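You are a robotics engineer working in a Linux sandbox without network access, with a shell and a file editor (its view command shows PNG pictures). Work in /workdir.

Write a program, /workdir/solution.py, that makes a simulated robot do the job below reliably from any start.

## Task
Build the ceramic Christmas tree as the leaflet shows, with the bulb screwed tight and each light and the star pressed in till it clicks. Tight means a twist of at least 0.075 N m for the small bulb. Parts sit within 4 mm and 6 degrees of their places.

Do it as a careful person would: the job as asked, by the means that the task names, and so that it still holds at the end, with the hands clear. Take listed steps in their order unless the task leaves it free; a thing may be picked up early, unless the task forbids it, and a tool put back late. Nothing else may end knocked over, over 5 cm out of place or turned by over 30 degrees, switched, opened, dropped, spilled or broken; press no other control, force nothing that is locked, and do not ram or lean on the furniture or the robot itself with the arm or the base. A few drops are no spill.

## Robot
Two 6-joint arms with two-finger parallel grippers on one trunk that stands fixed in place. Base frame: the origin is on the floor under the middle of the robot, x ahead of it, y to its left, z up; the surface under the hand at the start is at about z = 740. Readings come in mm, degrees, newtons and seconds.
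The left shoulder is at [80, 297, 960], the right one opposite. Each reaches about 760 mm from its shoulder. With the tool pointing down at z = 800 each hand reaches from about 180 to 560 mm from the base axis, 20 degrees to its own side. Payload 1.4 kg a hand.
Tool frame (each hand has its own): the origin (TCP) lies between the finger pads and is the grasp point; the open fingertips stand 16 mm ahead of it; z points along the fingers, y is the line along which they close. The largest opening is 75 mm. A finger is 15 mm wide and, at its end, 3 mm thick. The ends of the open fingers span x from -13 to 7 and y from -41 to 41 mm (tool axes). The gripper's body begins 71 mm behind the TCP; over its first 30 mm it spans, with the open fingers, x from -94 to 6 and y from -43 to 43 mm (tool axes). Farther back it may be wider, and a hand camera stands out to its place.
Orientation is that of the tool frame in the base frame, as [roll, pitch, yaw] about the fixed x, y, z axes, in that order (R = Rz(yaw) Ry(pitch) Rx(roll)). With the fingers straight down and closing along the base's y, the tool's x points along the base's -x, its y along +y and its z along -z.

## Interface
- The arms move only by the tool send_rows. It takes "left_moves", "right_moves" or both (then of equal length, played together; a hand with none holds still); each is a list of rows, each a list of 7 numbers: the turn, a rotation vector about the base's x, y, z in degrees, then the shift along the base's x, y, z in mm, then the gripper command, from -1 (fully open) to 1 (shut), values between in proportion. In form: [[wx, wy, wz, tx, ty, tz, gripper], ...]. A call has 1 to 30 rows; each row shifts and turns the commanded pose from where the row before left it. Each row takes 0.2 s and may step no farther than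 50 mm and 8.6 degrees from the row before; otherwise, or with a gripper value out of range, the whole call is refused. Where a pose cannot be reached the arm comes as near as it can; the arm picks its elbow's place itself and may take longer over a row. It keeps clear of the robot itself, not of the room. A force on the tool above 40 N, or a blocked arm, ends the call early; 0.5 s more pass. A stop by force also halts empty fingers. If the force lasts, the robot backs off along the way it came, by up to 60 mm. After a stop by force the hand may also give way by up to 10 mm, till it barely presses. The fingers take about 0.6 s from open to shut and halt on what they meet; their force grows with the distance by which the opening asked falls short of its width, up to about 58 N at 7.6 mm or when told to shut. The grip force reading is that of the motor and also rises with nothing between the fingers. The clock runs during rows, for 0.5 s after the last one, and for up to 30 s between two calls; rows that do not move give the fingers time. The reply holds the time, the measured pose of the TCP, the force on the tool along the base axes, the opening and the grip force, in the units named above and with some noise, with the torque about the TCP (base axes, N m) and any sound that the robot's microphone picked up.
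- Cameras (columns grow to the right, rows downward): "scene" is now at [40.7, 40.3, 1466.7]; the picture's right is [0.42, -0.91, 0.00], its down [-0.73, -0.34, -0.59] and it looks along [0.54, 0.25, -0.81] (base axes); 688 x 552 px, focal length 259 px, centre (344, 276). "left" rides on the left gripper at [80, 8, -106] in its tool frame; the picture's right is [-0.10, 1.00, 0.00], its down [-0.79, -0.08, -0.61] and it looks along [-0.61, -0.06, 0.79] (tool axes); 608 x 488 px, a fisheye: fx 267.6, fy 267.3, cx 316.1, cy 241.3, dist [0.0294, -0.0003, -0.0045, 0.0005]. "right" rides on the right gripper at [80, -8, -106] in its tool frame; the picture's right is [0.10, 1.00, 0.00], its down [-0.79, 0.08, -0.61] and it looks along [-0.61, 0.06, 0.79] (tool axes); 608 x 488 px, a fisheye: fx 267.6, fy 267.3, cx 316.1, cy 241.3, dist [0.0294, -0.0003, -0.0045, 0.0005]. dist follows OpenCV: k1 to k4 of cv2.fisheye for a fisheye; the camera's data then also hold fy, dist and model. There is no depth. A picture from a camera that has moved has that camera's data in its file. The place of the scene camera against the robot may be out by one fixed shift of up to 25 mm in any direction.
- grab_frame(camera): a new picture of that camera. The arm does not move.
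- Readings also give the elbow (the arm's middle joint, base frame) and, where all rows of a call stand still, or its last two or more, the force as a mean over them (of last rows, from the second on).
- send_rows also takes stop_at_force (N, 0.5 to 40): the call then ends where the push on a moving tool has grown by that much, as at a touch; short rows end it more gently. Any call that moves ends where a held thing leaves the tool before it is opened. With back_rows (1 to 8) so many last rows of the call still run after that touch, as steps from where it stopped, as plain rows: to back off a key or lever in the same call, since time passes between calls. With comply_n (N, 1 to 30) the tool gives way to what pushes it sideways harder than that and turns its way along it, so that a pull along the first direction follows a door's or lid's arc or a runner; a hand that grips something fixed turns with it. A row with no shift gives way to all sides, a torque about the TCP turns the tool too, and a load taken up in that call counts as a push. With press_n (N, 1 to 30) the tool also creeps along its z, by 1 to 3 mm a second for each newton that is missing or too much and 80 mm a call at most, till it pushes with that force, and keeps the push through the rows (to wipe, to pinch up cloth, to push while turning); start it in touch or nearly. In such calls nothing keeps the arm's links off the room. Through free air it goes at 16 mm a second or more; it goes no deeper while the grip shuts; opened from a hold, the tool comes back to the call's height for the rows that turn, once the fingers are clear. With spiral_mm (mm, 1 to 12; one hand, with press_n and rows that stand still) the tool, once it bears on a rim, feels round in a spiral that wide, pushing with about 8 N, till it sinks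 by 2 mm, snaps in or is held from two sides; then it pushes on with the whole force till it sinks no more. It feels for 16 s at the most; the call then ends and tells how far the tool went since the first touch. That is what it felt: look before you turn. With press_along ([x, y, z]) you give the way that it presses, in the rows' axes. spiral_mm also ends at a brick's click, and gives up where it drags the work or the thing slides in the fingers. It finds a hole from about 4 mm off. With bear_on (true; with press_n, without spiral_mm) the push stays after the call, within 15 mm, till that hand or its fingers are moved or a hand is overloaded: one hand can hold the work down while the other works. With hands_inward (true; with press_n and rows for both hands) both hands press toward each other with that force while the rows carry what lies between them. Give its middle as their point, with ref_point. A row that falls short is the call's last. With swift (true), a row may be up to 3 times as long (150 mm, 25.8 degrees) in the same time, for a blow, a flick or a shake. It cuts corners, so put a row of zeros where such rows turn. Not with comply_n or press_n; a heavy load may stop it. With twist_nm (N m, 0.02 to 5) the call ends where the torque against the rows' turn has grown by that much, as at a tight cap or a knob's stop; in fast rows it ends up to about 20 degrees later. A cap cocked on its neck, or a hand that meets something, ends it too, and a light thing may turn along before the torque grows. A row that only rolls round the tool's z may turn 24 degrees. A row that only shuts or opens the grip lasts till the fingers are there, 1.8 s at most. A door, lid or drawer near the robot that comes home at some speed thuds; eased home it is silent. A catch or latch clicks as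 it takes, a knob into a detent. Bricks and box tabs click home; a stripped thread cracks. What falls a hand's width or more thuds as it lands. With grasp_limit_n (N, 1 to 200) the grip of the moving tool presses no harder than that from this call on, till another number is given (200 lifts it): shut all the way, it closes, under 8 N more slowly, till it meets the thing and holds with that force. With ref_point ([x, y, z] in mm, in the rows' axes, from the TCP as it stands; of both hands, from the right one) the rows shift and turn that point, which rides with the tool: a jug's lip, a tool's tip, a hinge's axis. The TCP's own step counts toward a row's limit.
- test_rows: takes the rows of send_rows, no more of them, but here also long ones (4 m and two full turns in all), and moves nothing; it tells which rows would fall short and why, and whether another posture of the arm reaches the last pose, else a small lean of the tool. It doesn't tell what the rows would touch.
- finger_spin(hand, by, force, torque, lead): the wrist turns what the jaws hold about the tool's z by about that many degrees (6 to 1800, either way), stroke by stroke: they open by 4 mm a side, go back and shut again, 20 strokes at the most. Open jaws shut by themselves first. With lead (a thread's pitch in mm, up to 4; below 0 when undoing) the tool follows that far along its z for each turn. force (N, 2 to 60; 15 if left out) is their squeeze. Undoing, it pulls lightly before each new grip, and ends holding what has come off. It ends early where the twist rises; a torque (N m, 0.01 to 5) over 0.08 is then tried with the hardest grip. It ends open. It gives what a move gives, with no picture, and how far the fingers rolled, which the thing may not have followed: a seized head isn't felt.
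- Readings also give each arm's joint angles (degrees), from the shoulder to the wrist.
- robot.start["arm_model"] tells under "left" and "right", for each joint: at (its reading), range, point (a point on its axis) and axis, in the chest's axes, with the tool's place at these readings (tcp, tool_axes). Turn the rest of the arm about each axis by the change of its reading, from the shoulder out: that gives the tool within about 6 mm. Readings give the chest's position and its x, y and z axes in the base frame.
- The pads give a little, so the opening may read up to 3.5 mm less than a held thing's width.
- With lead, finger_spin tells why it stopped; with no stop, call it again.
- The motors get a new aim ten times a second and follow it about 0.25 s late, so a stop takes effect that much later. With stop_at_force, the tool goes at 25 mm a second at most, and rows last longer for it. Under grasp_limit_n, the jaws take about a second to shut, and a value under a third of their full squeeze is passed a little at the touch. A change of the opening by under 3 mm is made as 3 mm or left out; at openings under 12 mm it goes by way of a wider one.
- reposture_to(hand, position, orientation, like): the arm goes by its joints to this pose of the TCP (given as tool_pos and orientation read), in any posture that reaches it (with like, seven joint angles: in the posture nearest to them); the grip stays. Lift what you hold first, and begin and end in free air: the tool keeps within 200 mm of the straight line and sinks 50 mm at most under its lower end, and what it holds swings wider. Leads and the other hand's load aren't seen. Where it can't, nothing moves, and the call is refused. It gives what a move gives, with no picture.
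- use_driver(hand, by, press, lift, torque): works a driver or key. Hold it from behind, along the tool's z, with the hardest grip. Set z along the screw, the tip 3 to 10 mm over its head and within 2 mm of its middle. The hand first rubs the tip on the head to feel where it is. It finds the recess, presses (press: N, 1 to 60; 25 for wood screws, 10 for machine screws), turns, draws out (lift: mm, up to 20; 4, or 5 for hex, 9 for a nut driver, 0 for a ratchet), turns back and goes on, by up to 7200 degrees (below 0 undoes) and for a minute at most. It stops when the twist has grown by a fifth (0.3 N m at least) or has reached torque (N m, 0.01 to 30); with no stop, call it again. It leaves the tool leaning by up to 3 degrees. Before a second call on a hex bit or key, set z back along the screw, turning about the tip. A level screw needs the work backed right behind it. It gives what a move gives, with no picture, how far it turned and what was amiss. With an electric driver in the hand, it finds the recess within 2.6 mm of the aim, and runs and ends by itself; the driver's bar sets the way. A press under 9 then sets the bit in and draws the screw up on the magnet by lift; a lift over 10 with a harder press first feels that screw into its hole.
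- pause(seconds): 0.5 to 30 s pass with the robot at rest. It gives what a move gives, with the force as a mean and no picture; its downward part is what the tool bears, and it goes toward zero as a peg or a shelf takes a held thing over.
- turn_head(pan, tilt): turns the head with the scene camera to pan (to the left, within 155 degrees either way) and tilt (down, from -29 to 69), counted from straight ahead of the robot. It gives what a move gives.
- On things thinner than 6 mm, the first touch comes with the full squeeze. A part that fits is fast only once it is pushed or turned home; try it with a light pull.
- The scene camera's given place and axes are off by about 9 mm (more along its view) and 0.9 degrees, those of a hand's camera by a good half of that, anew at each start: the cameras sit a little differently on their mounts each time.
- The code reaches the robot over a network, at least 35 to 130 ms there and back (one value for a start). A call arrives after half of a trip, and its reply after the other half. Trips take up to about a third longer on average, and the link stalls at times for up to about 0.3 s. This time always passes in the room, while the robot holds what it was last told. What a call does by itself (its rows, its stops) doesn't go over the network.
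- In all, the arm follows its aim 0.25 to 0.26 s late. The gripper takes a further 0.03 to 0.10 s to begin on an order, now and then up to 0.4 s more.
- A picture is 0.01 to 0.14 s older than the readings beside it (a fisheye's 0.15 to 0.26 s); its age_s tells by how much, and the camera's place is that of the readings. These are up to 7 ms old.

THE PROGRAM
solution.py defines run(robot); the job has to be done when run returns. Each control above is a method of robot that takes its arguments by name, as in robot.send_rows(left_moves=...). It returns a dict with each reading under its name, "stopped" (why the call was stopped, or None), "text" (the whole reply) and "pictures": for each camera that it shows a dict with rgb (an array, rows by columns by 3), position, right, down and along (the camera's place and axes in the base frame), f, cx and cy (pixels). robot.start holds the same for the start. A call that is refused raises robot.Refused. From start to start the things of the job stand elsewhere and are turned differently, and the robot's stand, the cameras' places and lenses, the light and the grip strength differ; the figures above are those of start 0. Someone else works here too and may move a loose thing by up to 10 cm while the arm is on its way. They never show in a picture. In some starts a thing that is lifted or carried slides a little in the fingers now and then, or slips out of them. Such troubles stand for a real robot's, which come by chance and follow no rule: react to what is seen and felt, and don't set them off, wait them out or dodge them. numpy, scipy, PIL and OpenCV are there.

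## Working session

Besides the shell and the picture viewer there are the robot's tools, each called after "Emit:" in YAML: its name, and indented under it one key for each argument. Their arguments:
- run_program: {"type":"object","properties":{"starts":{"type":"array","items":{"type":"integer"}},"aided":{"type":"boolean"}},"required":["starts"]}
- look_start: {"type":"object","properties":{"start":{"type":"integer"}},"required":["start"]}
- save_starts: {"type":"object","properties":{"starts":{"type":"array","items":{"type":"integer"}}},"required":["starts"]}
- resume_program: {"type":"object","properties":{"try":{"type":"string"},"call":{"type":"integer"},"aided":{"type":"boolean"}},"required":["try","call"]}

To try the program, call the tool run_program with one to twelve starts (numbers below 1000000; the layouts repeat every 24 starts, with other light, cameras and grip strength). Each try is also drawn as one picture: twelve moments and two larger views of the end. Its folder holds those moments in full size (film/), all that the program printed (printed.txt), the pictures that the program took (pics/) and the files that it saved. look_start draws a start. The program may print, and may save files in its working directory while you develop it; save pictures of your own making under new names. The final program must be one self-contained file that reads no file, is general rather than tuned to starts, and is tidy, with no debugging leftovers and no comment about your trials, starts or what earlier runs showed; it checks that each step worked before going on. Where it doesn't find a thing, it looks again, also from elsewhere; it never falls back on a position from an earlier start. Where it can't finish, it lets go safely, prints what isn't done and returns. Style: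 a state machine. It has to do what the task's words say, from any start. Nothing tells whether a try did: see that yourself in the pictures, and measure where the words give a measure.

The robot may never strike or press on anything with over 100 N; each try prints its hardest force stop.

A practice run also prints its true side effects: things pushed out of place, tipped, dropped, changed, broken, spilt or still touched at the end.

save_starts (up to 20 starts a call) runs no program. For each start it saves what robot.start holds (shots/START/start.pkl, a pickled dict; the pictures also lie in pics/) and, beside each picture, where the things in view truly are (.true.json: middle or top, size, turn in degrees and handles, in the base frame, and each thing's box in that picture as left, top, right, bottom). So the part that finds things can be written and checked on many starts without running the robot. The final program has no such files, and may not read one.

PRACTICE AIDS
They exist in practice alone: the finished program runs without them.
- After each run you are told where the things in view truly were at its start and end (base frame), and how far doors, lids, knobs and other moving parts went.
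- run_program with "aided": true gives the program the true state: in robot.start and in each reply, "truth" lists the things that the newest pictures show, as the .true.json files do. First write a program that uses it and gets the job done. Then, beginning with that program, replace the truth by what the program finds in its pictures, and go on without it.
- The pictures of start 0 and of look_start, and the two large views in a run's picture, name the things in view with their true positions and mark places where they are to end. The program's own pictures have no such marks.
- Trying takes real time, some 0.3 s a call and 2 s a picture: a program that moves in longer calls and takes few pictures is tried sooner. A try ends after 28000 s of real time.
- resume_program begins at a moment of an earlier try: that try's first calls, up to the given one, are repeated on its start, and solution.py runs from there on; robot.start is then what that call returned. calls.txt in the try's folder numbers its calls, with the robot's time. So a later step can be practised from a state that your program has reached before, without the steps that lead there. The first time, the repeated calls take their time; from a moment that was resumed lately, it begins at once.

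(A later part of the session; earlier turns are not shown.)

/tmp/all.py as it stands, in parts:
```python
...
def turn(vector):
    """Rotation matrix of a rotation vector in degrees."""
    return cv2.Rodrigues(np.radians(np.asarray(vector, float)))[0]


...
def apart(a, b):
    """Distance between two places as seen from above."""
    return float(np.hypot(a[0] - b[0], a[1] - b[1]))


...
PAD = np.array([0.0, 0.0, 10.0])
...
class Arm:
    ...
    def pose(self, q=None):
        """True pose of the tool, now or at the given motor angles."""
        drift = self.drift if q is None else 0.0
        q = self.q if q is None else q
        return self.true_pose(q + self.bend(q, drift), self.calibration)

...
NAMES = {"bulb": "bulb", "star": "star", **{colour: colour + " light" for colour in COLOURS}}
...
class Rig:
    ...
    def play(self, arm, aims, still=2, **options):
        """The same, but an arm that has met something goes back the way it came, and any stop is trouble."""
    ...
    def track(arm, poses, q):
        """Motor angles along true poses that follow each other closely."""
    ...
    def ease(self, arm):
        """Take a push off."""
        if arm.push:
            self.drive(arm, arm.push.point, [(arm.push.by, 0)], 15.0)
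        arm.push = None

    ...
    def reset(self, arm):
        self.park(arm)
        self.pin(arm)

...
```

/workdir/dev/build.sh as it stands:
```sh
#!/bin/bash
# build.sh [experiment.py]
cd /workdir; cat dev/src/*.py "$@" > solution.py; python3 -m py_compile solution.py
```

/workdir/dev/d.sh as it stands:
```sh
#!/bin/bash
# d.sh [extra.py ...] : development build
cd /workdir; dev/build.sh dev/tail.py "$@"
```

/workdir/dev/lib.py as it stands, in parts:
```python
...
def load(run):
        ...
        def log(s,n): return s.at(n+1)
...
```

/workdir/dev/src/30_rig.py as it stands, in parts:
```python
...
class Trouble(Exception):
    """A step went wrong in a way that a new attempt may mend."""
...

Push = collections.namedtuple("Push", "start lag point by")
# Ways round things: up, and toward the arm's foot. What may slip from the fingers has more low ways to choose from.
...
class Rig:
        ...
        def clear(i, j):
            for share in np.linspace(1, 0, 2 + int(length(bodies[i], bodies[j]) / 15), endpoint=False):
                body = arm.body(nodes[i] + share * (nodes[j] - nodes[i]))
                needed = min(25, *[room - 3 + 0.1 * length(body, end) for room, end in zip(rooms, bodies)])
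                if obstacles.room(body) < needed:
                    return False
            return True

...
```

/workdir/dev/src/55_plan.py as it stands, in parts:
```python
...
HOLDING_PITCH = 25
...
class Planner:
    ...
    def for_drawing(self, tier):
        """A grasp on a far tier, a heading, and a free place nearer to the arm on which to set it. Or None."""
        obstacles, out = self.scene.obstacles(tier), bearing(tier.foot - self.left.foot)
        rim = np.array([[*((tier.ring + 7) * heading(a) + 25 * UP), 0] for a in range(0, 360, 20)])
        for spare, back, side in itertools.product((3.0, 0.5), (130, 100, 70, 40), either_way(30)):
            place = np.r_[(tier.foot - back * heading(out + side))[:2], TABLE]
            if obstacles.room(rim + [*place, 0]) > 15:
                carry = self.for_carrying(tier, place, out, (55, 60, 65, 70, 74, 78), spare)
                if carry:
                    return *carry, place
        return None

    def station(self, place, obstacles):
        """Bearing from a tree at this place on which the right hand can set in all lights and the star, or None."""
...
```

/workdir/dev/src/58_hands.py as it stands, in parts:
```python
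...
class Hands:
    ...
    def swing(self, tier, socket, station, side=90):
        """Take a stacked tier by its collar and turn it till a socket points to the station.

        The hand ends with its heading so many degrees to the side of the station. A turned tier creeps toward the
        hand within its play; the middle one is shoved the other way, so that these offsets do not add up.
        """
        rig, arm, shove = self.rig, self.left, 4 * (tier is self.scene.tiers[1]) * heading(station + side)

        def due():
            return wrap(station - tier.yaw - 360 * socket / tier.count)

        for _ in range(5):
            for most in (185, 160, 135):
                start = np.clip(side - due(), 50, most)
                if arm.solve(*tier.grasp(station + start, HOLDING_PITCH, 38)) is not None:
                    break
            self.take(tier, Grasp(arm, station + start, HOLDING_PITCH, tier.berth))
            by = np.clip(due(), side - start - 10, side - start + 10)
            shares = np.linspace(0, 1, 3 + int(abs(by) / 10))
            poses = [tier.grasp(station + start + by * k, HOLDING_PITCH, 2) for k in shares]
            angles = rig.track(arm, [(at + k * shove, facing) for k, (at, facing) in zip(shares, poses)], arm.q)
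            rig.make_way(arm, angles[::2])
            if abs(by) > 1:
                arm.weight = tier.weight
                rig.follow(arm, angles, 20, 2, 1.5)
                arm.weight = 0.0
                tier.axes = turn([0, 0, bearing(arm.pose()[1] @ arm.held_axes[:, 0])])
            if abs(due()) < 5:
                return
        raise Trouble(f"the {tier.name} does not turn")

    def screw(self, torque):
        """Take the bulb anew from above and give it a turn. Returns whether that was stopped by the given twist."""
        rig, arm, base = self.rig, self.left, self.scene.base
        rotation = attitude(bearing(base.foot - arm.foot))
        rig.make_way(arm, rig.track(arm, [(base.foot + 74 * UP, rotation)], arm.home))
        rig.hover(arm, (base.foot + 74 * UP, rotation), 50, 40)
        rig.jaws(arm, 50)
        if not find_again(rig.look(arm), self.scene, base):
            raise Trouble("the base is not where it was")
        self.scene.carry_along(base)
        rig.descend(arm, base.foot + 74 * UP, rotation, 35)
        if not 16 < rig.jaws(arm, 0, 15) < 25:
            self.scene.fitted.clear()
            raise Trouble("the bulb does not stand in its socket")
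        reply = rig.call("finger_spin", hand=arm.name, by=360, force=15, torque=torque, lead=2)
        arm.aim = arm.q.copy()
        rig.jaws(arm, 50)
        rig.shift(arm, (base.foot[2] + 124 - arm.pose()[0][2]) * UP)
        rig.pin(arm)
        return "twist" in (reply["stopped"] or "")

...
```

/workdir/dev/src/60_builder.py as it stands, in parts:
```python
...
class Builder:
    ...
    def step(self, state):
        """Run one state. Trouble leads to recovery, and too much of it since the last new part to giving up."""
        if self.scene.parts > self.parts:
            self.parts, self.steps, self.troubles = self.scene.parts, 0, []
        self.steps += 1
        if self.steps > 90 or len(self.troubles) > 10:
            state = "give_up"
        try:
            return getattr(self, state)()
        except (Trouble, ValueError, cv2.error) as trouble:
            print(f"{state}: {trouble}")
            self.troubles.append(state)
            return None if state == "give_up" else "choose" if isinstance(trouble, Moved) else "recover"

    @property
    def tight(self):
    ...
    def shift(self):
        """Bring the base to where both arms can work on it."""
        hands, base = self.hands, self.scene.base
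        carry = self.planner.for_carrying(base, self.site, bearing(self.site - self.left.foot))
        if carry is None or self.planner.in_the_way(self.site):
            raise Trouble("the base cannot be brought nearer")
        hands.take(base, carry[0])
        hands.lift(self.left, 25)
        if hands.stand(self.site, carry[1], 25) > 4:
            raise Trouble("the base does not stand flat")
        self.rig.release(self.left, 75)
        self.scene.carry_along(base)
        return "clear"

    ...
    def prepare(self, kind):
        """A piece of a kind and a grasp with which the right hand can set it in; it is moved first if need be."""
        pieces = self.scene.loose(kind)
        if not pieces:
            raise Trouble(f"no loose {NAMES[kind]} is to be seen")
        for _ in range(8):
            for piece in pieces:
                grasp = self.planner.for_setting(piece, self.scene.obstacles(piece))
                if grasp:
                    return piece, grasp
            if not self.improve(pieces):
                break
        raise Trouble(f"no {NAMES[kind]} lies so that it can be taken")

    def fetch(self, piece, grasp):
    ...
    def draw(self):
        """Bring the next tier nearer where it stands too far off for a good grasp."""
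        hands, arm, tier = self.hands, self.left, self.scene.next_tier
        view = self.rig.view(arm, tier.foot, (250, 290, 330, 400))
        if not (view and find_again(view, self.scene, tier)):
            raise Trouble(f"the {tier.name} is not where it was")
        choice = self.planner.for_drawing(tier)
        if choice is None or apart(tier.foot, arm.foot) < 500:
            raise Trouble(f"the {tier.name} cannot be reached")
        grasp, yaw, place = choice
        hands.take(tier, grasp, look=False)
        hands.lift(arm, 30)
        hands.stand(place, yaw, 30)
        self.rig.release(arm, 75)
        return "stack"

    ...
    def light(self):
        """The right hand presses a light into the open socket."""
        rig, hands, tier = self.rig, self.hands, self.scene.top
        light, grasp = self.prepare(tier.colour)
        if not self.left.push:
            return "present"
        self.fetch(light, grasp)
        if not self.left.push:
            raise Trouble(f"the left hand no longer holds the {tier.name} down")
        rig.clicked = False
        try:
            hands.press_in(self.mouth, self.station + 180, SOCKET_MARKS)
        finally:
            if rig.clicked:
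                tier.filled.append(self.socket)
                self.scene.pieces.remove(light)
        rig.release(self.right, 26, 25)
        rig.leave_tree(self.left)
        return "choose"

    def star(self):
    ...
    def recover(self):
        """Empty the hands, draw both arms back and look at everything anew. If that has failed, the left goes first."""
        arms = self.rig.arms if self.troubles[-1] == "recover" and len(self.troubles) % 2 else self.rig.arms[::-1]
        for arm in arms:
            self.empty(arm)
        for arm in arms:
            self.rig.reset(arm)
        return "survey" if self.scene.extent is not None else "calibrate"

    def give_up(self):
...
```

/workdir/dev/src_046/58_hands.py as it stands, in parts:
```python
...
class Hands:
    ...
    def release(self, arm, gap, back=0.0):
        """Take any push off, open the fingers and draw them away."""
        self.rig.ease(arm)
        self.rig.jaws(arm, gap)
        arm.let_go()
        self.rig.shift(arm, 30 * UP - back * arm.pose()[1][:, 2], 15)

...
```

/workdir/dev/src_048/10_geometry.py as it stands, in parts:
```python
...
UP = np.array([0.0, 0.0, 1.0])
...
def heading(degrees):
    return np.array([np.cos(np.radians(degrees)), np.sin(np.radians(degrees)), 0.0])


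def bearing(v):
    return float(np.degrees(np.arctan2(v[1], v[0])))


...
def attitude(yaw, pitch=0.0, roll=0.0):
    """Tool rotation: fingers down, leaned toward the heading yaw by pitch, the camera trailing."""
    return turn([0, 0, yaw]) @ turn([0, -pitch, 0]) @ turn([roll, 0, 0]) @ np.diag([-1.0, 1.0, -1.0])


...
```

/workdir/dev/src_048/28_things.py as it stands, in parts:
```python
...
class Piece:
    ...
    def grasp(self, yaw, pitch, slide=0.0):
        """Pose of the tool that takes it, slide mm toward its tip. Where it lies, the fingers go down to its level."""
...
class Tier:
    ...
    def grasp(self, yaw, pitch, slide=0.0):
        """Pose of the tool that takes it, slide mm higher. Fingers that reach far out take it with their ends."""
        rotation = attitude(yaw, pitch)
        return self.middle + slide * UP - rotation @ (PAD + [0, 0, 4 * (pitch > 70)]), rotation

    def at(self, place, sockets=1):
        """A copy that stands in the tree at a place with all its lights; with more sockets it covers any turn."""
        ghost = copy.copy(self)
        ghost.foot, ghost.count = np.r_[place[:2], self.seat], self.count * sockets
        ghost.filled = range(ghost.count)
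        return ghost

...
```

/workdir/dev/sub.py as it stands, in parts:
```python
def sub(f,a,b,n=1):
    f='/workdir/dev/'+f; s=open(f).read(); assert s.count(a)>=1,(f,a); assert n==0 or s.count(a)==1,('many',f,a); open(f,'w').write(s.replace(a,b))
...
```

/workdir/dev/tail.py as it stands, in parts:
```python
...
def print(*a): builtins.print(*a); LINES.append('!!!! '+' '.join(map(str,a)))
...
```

```bash
cd /workdir/dev; sed -n 200,376p src/50_find.py
```

```text
        if near.sum() > 45 and front[near, 0].mean() > 480:
            middle = (front[near] @ heading(yaw)).mean() + 134, (along.min() + along.max()) / 2, 1030
            return Box(turn([0, 0, yaw]) @ middle, yaw, (150, np.ptp(along) / 2 + 20), 0.35)
    return None


def open_sockets(view, middle, reach):
    """Middles of the empty white sockets whose mouths lie about level with middle."""
    step = 0.6
    rgb, points = view.plan(middle, reach, step)
    white = rgb.min(2)
    ring = np.array([cv2.filter2D(white, -1, disc(6.2, step, 4.2, k)) for k in range(6)])
    hole = cv2.filter2D(white, -1, disc(2.6, step))
    rough = (ring.min(0) - hole) / (ring.max(0) + 20)
    fine = (cv2.filter2D(white, -1, disc(6.0, step, 3.4)) - hole) / (ring.max(0) + 20)
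    likely = (rough > 0.1) & (ring.min(0) > 90) & (ring.min(0) > 0.7 * ring.max(0))
    likely = cv2.dilate(likely.astype(np.uint8), np.ones((3, 3), np.uint8))
    return peaks(np.where(likely > 0, fine, 0).astype(np.float32), points, 0.12, 9)


def fit_tier(view, tier, reach):
    """Place a tier by its sockets and the lights in them, within reach of where it was. Returns how many were seen."""
    level = tier.foot[2] + tier.mouth
    marks = list(open_sockets(view, tier.foot + tier.mouth * UP, tier.ring + reach + 10))
    if tier.filled:
        for pixels in patches(view, tier.colour):
            guess = Piece.stood(tier.colour, view.on_level(pixels.mean(0), level + 12) - 11 * UP)
            if abs(apart(guess.foot, tier.foot) - tier.ring) < reach + 5 and len(pixels) > 0.6 * covered(view, guess):
                light = refine(view, guess, 4, 0)
                marks += [np.r_[light.foot[:2], level]] * int(light.part > 0.7)
    marks, period, best = np.array(marks).reshape(-1, 3), 360 / tier.count, None
    for (a, b), half in itertools.product(itertools.permutations(marks, 2), np.radians([period / 2, period])):
        if abs(apart(a, b) / (2 * tier.ring * np.sin(half)) - 1) < 0.1:
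            middle = (a + b) / 2 + cross(UP, b - a) / 2 / np.tan(half)
            yaw = tier.yaw + wrap(bearing(a - middle) - tier.yaw, period)
            radius = apart(a, middle)
            distance = cdist(marks, [middle + radius * heading(yaw + period * k) for k in range(tier.count)])
            near = distance.min(1) < 5
            merit = near.sum() - apart(middle, tier.foot) / 100 - abs(radius - tier.ring) / 10
            if apart(middle, tier.foot) < reach and (not best or merit > best[0]):
                best = merit, middle, yaw, view.project(marks[near]), distance.argmin(1)[near]
    if best is None:
        return 0
    _, middle, yaw, pixels, numbers = best

    def residual(x):
        mouths = tier.mouths()[numbers] @ turn([0, 0, x[3]]).T + x[:3]
        return np.r_[(view.project(mouths) - pixels).ravel() / 0.5, (x[2] - tier.level) / 2.5]

    x, _ = least_squares(residual, [*middle[:2], tier.foot[2], yaw], np.full(4, 0.05))
    tier.foot, tier.axes = x[:3], turn([0, 0, x[3]])
    return len(numbers)


def fit_base(view, base, reach):
    """Place the base by the inner rim of its collar. Returns whether that was seen."""
    top = base.foot + base.height * UP
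    points, normals = outline(view, WELL, top)
    shares, _, part = fit_edges(view, "dark", points, normals, [[reach, 0, 0], [0, reach, 0]])
    if part > 0.6:
        base.foot = base.foot + np.r_[reach * shares, 0]
    return part > 0.6


def pieces_in(view, scene, kind):
    if kind in COLOURS:
        return lights_in(view, scene, [kind])
    return bulbs_in(view, scene) if kind == "bulb" else stars_in(view, scene)


def find_again(view, scene, thing):
    """Place a thing anew by a close picture, also where it has been moved meanwhile. Returns whether it was seen."""
    if thing is scene.base:
        return fit_base(view, thing, 10) and fit_base(view, thing, 2)
    if isinstance(thing, Tier):
        return (fit_tier(view, thing, 20) or fit_tier(view, thing, 115)) and fit_tier(view, thing, 6) > 0
    if not thing.lying:
        foot, part = sight(view, thing.colour, thing.shape, thing.foot, 14, thing.axes)
        if part > 0.7:
            thing.foot = foot
            return True
    others = [piece for piece in scene.loose(thing.kind) if piece is not thing]
    seen = [piece for piece in pieces_in(view, scene, thing.kind) if apart(piece.middle, thing.middle) < 130
            and all(apart(piece.middle, other.middle) > min(20, apart(piece.middle, thing.middle)) for other in others)]
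    if all(apart(piece.middle, thing.middle) > 12 for piece in seen):
        seen += [piece for piece in [best_fit(view, [thing], 8, 15)] if piece and piece.part > 0.8]
    if seen:
        thing.lie_as(min(seen, key=lambda piece: apart(piece.middle, thing.middle)))
    return bool(seen)


def find_neighbours(view, scene, piece):
    """Place anew the lights that lie close to a piece, and note those that were not known."""
    done = [piece]
    for light in lights_in(view, scene):
        if light.part > 0.9 and (10 if piece.kind in COLOURS else 25) < apart(light.middle, piece.middle) < 60:
            known = [other for other in scene.loose(light.kind)
                     if other not in done and apart(other.middle, light.middle) < 40]
            done.append(min(known, key=lambda other: apart(other.middle, light.middle), default=light))
            done[-1].lie_as(light)
            scene.pieces += [light] * (not known)


def find_board(views, board):
    """The board as the picture with most of its holes shows it, near where it was."""
    middle = on_board(board, BOARD_MIDDLE)
    near = sorted(views, key=lambda view: np.linalg.norm(view.at - middle))[:4]
    matches = [match for match in [match_board(dark_holes(view, middle, 240)) for view in near] if match]
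    return max(matches, key=lambda match: len(match[0]))[2] if matches else board


def follow_board(view, scene):
    """Note by a close picture where the board has crept under the fingers, and the pieces on it with it."""
    was, middle = scene.board, on_board(scene.board, BOARD_MIDDLE)
    board = find_board([view], was) if np.linalg.norm(middle - view.at) < 330 else was
    if apart(on_board(board, BOARD_MIDDLE), middle) < 12:
        scene.board, spin = board, turn([0, 0, board[2] - was[2]])
        for piece in [piece for piece in scene.pieces if piece.middle[2] > BOARD_TOP]:
            piece.foot, piece.axes = on_board(board, BOARD_MIDDLE) + spin @ (piece.foot - middle), spin @ piece.axes


def nearest(views, thing):
    return sorted(views, key=lambda view: np.linalg.norm(view.at - thing.foot))[:4]


def find_base(views, base, leaflet):
    """Place the base, unless it is hidden."""
    before = base.foot
    for middle, radius in sorted(discs(views, "cream", 758, leaflet), key=lambda disc: abs(disc[1] - 68)):
        base.foot = np.r_[middle[:2], TABLE]
        if 45 < radius < 85 and middle[1] < 650 and any(fit_base(view, base, 16) for view in nearest(views, base)):
            return
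    base.foot = before


def find_tiers(views, scene):
    """Place the tiers that are still to be stacked: on the table, or on the tree if the next one has fallen there."""
    green, tree = discs(views, "green", 762, scene.leaflet), scene.base.foot
    for tier in [tier for tier in scene.tiers if not tier.stacked]:
        size = 0.78 * tier.ring
        places = [np.r_[middle[:2], TABLE] for middle, radius in sorted(green, key=lambda disc: abs(disc[1] - size))
                  if abs(radius - size) < 14 and (tree is None or apart(middle, tree) > 110)]
        if tree is not None and tier is scene.next_tier:
            places.append(np.r_[tree[:2], tier.seat])
        for place in places:
            tier.foot, tier.level = place, place[2]
            if any(fit_tier(view, tier, 30) > 1 for view in nearest(views, tier)):
                break
        else:
            tier.foot = None


def find_pieces(views, scene):
    """List the loose pieces."""
    scene.pieces = []
    for kind in {"star", "bulb"} - {piece.kind for piece in scene.fitted}:
        groups = gather([piece for view in views for piece in pieces_in(view, scene, kind)])
        scene.pieces += [max(groups, key=len)[0]] if groups else []
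    for group in gather([light for view in views for light in lights_in(view, scene)]):
        light = next((light for light in group if not light.lying and light.part > 0.9), group[0])
        free = all(apart(light.middle, tier.foot) > 0.8 * tier.ring for tier in scene.rounds()) and all(
            min(apart(light.foot, star.foot), apart(light.middle, star.foot)) > 20 for star in scene.loose("star"))
        if free and (len(group) > 1 or light.part > 0.85):
            scene.pieces.append(light)


def take_stock(scene, views):
    """Fill the scene with what a set of pictures shows. The tree itself is looked at from close by, as work goes on."""
    scene.board, scene.leaflet = find_board(views, scene.board), scene.leaflet or find_leaflet(views)
    if scene.top is scene.base:
        find_base(views, scene.base, scene.leaflet)
    find_tiers(views, scene)
    find_pieces(views, scene)
    if scene.extent is None:
        corners = on_board(scene.board, BOARD_MIDDLE + [(*(BOARD_HALF * [i, j]), 0) for i in (-1, 1) for j in (-1, 1)])
        seen = np.vstack([corners, *[thing.foot for thing in scene.rounds() + scene.pieces]])
        scene.extent, scene.board_was = (seen[:, :2].min(0), seen[:, :2].max(0)), scene.board
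```

```bash
cd /workdir/dev; cat > t.py <<'E'
from plot import *
D=[]
for d in sorted(glob.glob('/workdir/runs/04[678]_*')):
    L=pickle.load(open(d+'/log.pkl','rb')); S=L['states']; k=min([k for k in S if k!='end' and k>0],default=None); b=pickle.loads(S[k][1]); st=int(d.split('start')[1])
    T={t['name']:t for e in L['views'][:45] for t in e['truth']}
    t=[v for n,v in T.items() if n.startswith('small t')]; s=b.scene.tiers[2]
    if t and s.foot is not None:
        nom=np.hypot(t[0]['centre'][0]-60,t[0]['centre'][1]-300); est=apart(s.foot,b.left.foot+b.left.calibration[12:15]); D.append((st%24,round(nom),round(est-nom,1)))
print(sorted(D,key=lambda x:-x[1])); x=np.array(D)[:,2]; print(x.mean(),x.std(),x.max())
E
python3 t.py
```

```text
[(2, 759, np.float64(12.8)), (22, 740, np.float64(-7.2)), (17, 731, np.float64(-4.1)), (14, 728, np.float64(12.3)), (10, 727, np.float64(9.7)), (10, 727, np.float64(11.7)), (8, 719, np.float64(9.1)), (18, 697, np.float64(2.5)), (18, 696, np.float64(6.6)), (15, 691, np.float64(2.8)), (4, 679, np.float64(-7.1)), (19, 676, np.float64(4.7)), (19, 676, np.float64(3.5)), (3, 675, np.float64(8.7)), (12, 662, np.float64(-8.3)), (12, 661, np.float64(-7.3)), (9, 658, np.float64(7.5)), (9, 658, np.float64(6.1)), (5, 656, np.float64(-4.7)), (1, 656, np.float64(7.1)), (5, 656, np.float64(-4.5)), (6, 650, np.float64(-8.2)), (13, 640, np.float64(3.2)), (0, 635, np.float64(19.2)), (0, 635, np.float64(16.3)), (23, 629, np.float64(4.2)), (23, 629, np.float64(2.8)), (7, 592, np.float64(5.6)), (7, 592, np.float64(6.3)), (21, 583, np.float64(3.4)), (21, 583, np.float64(4.9)), (16, 582, np.float64(11.9)), (16, 582, np.float64(12.7)), (11, 549, np.float64(7.6)), (11, 549, np.float64(7.3)), (20, 516, np.float64(-1.0))]
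4.391666666666668 7.048615900381515 19.2
```

```bash
cd /workdir/dev; cat > t.py <<'E'
from plot import *
for bt in ('047','048'):
  A=[]
  for d in sorted(glob.glob(f'/workdir/runs/{bt}_*')):
    L=pickle.load(open(d+'/log.pkl','rb')); b=pickle.loads(L['states']['end'][1])
    if not b.scene.tiers[2].stacked: continue
    T={}
    for e in L['views'][-6:]:
        for t in e['truth']: T[t['name']]=t
    g=lambda w:[v for n,v in T.items() if w in n and 'light' not in n and 'bulb' not in n][0]
    try: B,La,M,Sm=[g(w) for w in('base','large t','middle t','small t')]
    except IndexError: print(d,list(T)[:6]); continue
    c=[np.array(x['centre'],float) for x in(B,La,M,Sm)]
    A.append((d[-3:],c,M['yaw'],b.station))
  # middle offset along its yaw
  X=np.array([(a[1][2]-a[1][1])@turn([0,0,a[2]]) for a in A])[:,:2]; off=np.r_[np.median(X,0),0]; print('mid off',off); off=np.array([0,-7.0,0]) if abs(off[1]+7)<3 else np.array([0,7.,0]) if abs(off[1]-7)<3 else off
  R=[]
  for n,c,y,st in A:
    c=[c[0],c[1],c[2]-turn([0,0,y])@off,c[3]]; F=turn([0,0,st+90]); r=np.concatenate([((c[i+1]-c[i])@F)[:2] for i in range(3)]+[((c[2]-c[0])@F)[:2],((c[3]-c[0])@F)[:2]]); R.append(r); print(n,r.round(1),'%.1f %.1f'%(np.hypot(*r[6:8]),np.hypot(*r[8:])))
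  print(bt,'mean',np.mean(R,0).round(1),'sd',np.std(R,0).round(1))
E
python3 t.py
```

```text
mid off [ 5.89 -1.02  0.  ]
200 [-0.6 -0.8 -0.2  1.2 -1.2 -1.4 -0.8  0.4 -2.  -1. ] 0.9 2.2
202 [-1.4  0.3 -0.   0.2 -0.2 -1.6 -1.4  0.5 -1.7 -1.1] 1.5 2.0
203 [-1.4 -0.1 -0.9  0.3 -0.6 -0.4 -2.3  0.1 -2.8 -0.2] 2.3 2.8
204 [-0.6  0.8  0.1 -0.5 -1.  -1.5 -0.5  0.3 -1.6 -1.3] 0.6 2.0
205 [-0.8 -0.6 -2.1  1.3  0.1 -0.2 -2.9  0.7 -2.8  0.4] 3.0 2.8
206 [-1.4  0.2  0.6 -0.4 -0.6  0.4 -0.8 -0.2 -1.4  0.2] 0.8 1.4
208 [-1.4  0.2 -2.4 -0.4  0.4  1.4 -3.8 -0.2 -3.4  1.2] 3.8 3.6
209 [-1.4  0.3 -0.9 -1.7 -1.  -0.9 -2.3 -1.4 -3.3 -2.3] 2.7 4.0
210 [-1.4 -0.2 -0.4  0.7 -1.2  0.5 -1.8  0.5 -3.   1. ] 1.9 3.2
211 [-1.4 -0.2  0.1 -0.   0.1 -1.4 -1.3 -0.2 -1.2 -1.6] 1.3 2.0
047 mean [-1.2 -0.  -0.6  0.1 -0.5 -0.5 -1.8  0.  -2.3 -0.5] sd [0.3 0.4 0.9 0.8 0.6 1.  1.  0.6 0.8 1.1]
mid off [6.34 0.32 0.  ]
212 [-1.4  0.2 -0.9 -0.4  0.1 -0.3 -2.3 -0.2 -2.2 -0.4] 2.3 2.2
213 [-0.8  0.6 -0.8  0.2 -0.6 -0.4 -1.6  0.8 -2.2  0.4] 1.8 2.2
214 [ 0.8  0.5 -0.8  0.3 -1.1  0.9  0.   0.8 -1.1  1.7] 0.8 2.0
215 [-0.6 -0.8 -1.9 -0.9 -0.7 -0.9 -2.5 -1.7 -3.2 -2.6] 3.0 4.1
216 [-0.8 -0.6 -0.9 -0.2 -0.5  0.5 -1.7 -0.8 -2.2 -0.3] 1.9 2.2
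217 [ 0.2  1.4 -0.9 -1.9  0.1  1.2 -0.7 -0.4 -0.6  0.8] 0.8 1.0
218 [-0.7  0.8 -1.4 -1.  -0.   1.1 -2.  -0.3 -2.1  0.9] 2.1 2.2
219 [-0.6 -0.8  0.1 -1.9 -0.5 -0.3 -0.5 -2.7 -1.  -3. ] 2.7 3.2
220 [-0.8 -0.5 -0.8 -0.9 -0.4 -1.  -1.6 -1.4 -2.  -2.4] 2.1 3.2
221 [-1.4  0.2 -0.1 -1.2 -0.1 -0.2 -1.5 -1.  -1.6 -1.2] 1.8 2.0
222 [-1.4  0.1 -1.6 -1.3 -0.6  0.8 -3.  -1.2 -3.6 -0.4] 3.2 3.6
223 [-1.5 -1.3 -1.4 -0.9  0.5 -1.1 -2.9 -2.2 -2.4 -3.4] 3.6 4.1
048 mean [-0.8 -0.  -0.9 -0.8 -0.3  0.  -1.7 -0.9 -2.  -0.8] sd [0.7 0.8 0.5 0.7 0.4 0.8 0.9 1.  0.8 1.6]
```

```bash
cd /workdir/dev; cat > t.py <<'E'
from sub import *
sub('src/58_hands.py','''        The hand ends with its heading so many degrees to the side of the station. A turned tier creeps toward the
        hand within its play; the middle one is shoved the other way, so that these offsets do not add up.
        """
        rig, arm, shove = self.rig, self.left, 4 * (tier is self.scene.tiers[1]) * heading(station + side)
''','''        The hand ends with its heading so many degrees to the side of the station.
        """
        rig, arm = self.rig, self.left
''')
sub('src/58_hands.py','''            poses = [tier.grasp(station + start + by * k, HOLDING_PITCH, 2) for k in shares]
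            angles = rig.track(arm, [(at + k * shove, facing) for k, (at, facing) in zip(shares, poses)], arm.q)
''','''            angles = rig.track(arm, [tier.grasp(station + start + by * k, HOLDING_PITCH, 2) for k in shares], arm.q)
''')
sub('src/58_hands.py','''    def screw(self, torque):''','''    def shove(self):
        """Push the held tier to the far side of its play. Tiers creep toward the hand, and that is not to add up."""
        self.rig.ease(self.left)
        self.rig.shift(self.left, 8 * heading(bearing(-self.left.pose()[1][:, 0])), 4)

    def screw(self, torque):''')
sub('src/60_builder.py','''        rig.release(self.right, 26, 25)
''','''        rig.release(self.right, 26, 25)
        if tier is self.scene.tiers[1] and len(tier.filled) == tier.count:
            hands.shove()
''')
sub('src/28_things.py','''        rotation = attitude(yaw, pitch)
        return self.middle + slide * UP - rotation @ (PAD + [0, 0, 4 * (pitch > 70)]), rotation
''','''        rotation = attitude(yaw, pitch)
        return self.middle + slide * UP - rotation @ (PAD + [0, 0, 4 * (pitch > 70) + 3 * (pitch > 78)]), rotation
''')
sub('src/55_plan.py','(55, 60, 65, 70, 74, 78), spare)','(55, 60, 65, 70, 74, 78, 79, 80), spare)')
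sub('src/60_builder.py','''        view = self.rig.view(arm, tier.foot, (250, 290, 330, 400))
''','''        self.rig.reset(arm)
        view = self.rig.view(arm, tier.foot, (250, 290, 330, 400))
''')
E
python3 t.py; sed -n 1,76p src/10_geometry.py | grep -A8 "def attitude"; cat > t.py <<'E'
from plot import *
print(bearing(-attitude(40,25)[:,0]))
for k in(779,812):
  for more in (0,2,4,6,8,10):
    b=at('048_start218',k); t=b.scene.next_tier; t.foot=np.array([701.5,723.8,740])+more*heading(33.5); c=b.planner.for_drawing(t); print(k,more,c and c[0][1:3],end=' | ')
  print()
E
python3 t.py
```

```text
def attitude(yaw, pitch=0.0, roll=0.0):
    """Tool rotation: fingers down, leaned toward the heading yaw by pitch, the camera trailing."""
    return turn([0, 0, yaw]) @ turn([0, -pitch, 0]) @ turn([roll, 0, 0]) @ np.diag([-1.0, 1.0, -1.0])


def least_squares(residual, x, step, rounds=5):
    """Gauss-Newton with forward differences of the given steps."""
    x = np.array(x, float)
    for _ in range(rounds):
40.0
779 0 (33.4565290478282, 78) | 779 2 (33.45664182696649, 79) | 779 4 (33.45675402244059, 79) | 779 6 None | 779 8 None | 779 10 None | 
812 0 (33.4565290478282, 78) | 812 2 (33.45664182696649, 79) | 812 4 (33.45675402244059, 79) | 812 6 None | 812 8 None | 812 10 None | 
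```

```bash
cd /workdir/dev; cat > t.py <<'E'
from sub import *
sub('src/55_plan.py','(55, 60, 65, 70, 74, 78, 79, 80), spare)','(55, 60, 65, 70, 74, 78, 79), spare)')
sub('src/60_builder.py','''        raise Trouble(f"no {NAMES[kind]} lies so that it can be taken")
''','''        raise Stuck(f"no {NAMES[kind]} lies so that it can be taken")
''')
sub('src/60_builder.py','''            raise Trouble(f"the {tier.name} cannot be reached")
''','''            raise Stuck(f"the {tier.name} cannot be reached")
''')
sub('src/60_builder.py','''            raise Trouble("the base cannot be brought nearer")
''','''            raise Stuck("the base cannot be brought nearer")
''')
sub('src/60_builder.py','''            self.troubles.append(state)
''','''            self.troubles.append(state)
            if isinstance(trouble, Stuck):
                self.scene.failures.clear()
''')
sub('src/30_rig.py','''Push = collections''','''class Stuck(Trouble):
    """No grasp is left to try, so those that have failed get another chance."""


Push = collections''')
E
python3 t.py; awk 'length>120' src/*.py; (python3 mock.py 2 22 8:flat 10 14 16 18 > /tmp/m1.txt 2>&1 &); timeout 570 python3 mock.py 9:edge 11 13 15 17 19 21 > /tmp/m2.txt 2>&1; sleep 25; cat /tmp/m1.txt /tmp/m2.txt | grep -v "carries\|is built"
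```

```text
2 59s None 724 4462 (-2, 'light', 'right')
22 52s None 761 4988 (-2, 'light', 'right')
8 49s None 738 4686 (-4, 'light', 'right')
10 53s None 698 4388 (-2, 'light', 'right')
14 45s None 726 4722 (-2, 'light', 'right')
16 64s None 724 4754 (-2, 'light', 'right')
18 68s None 738 4689 (-2, 'light', 'right')
9 52s None 703 4363 (-2, 'light', 'right')
11 55s None 689 4264 (-2, 'light', 'right')
13 42s None 745 4779 (-2, 'light', 'right')
15 56s None 826 5328 (-2, 'light', 'right')
17 50s None 769 4912 (-2, 'light', 'right')
19 43s None 694 4298 (-2, 'light', 'right')
21 74s None 703 4397 (-2, 'light', 'right')
```

```bash
cd /workdir/dev; cat > ex/guard.py <<'E'

T0=time.time()
def STOP(b,state): return time.time()-T0>8400
E
./d.sh dev/ex/guard.py; rm -rf src_049; cp -r src src_049; python3 -m pyflakes ../solution.py 2>/dev/null | head
```

```text
(no output)
```

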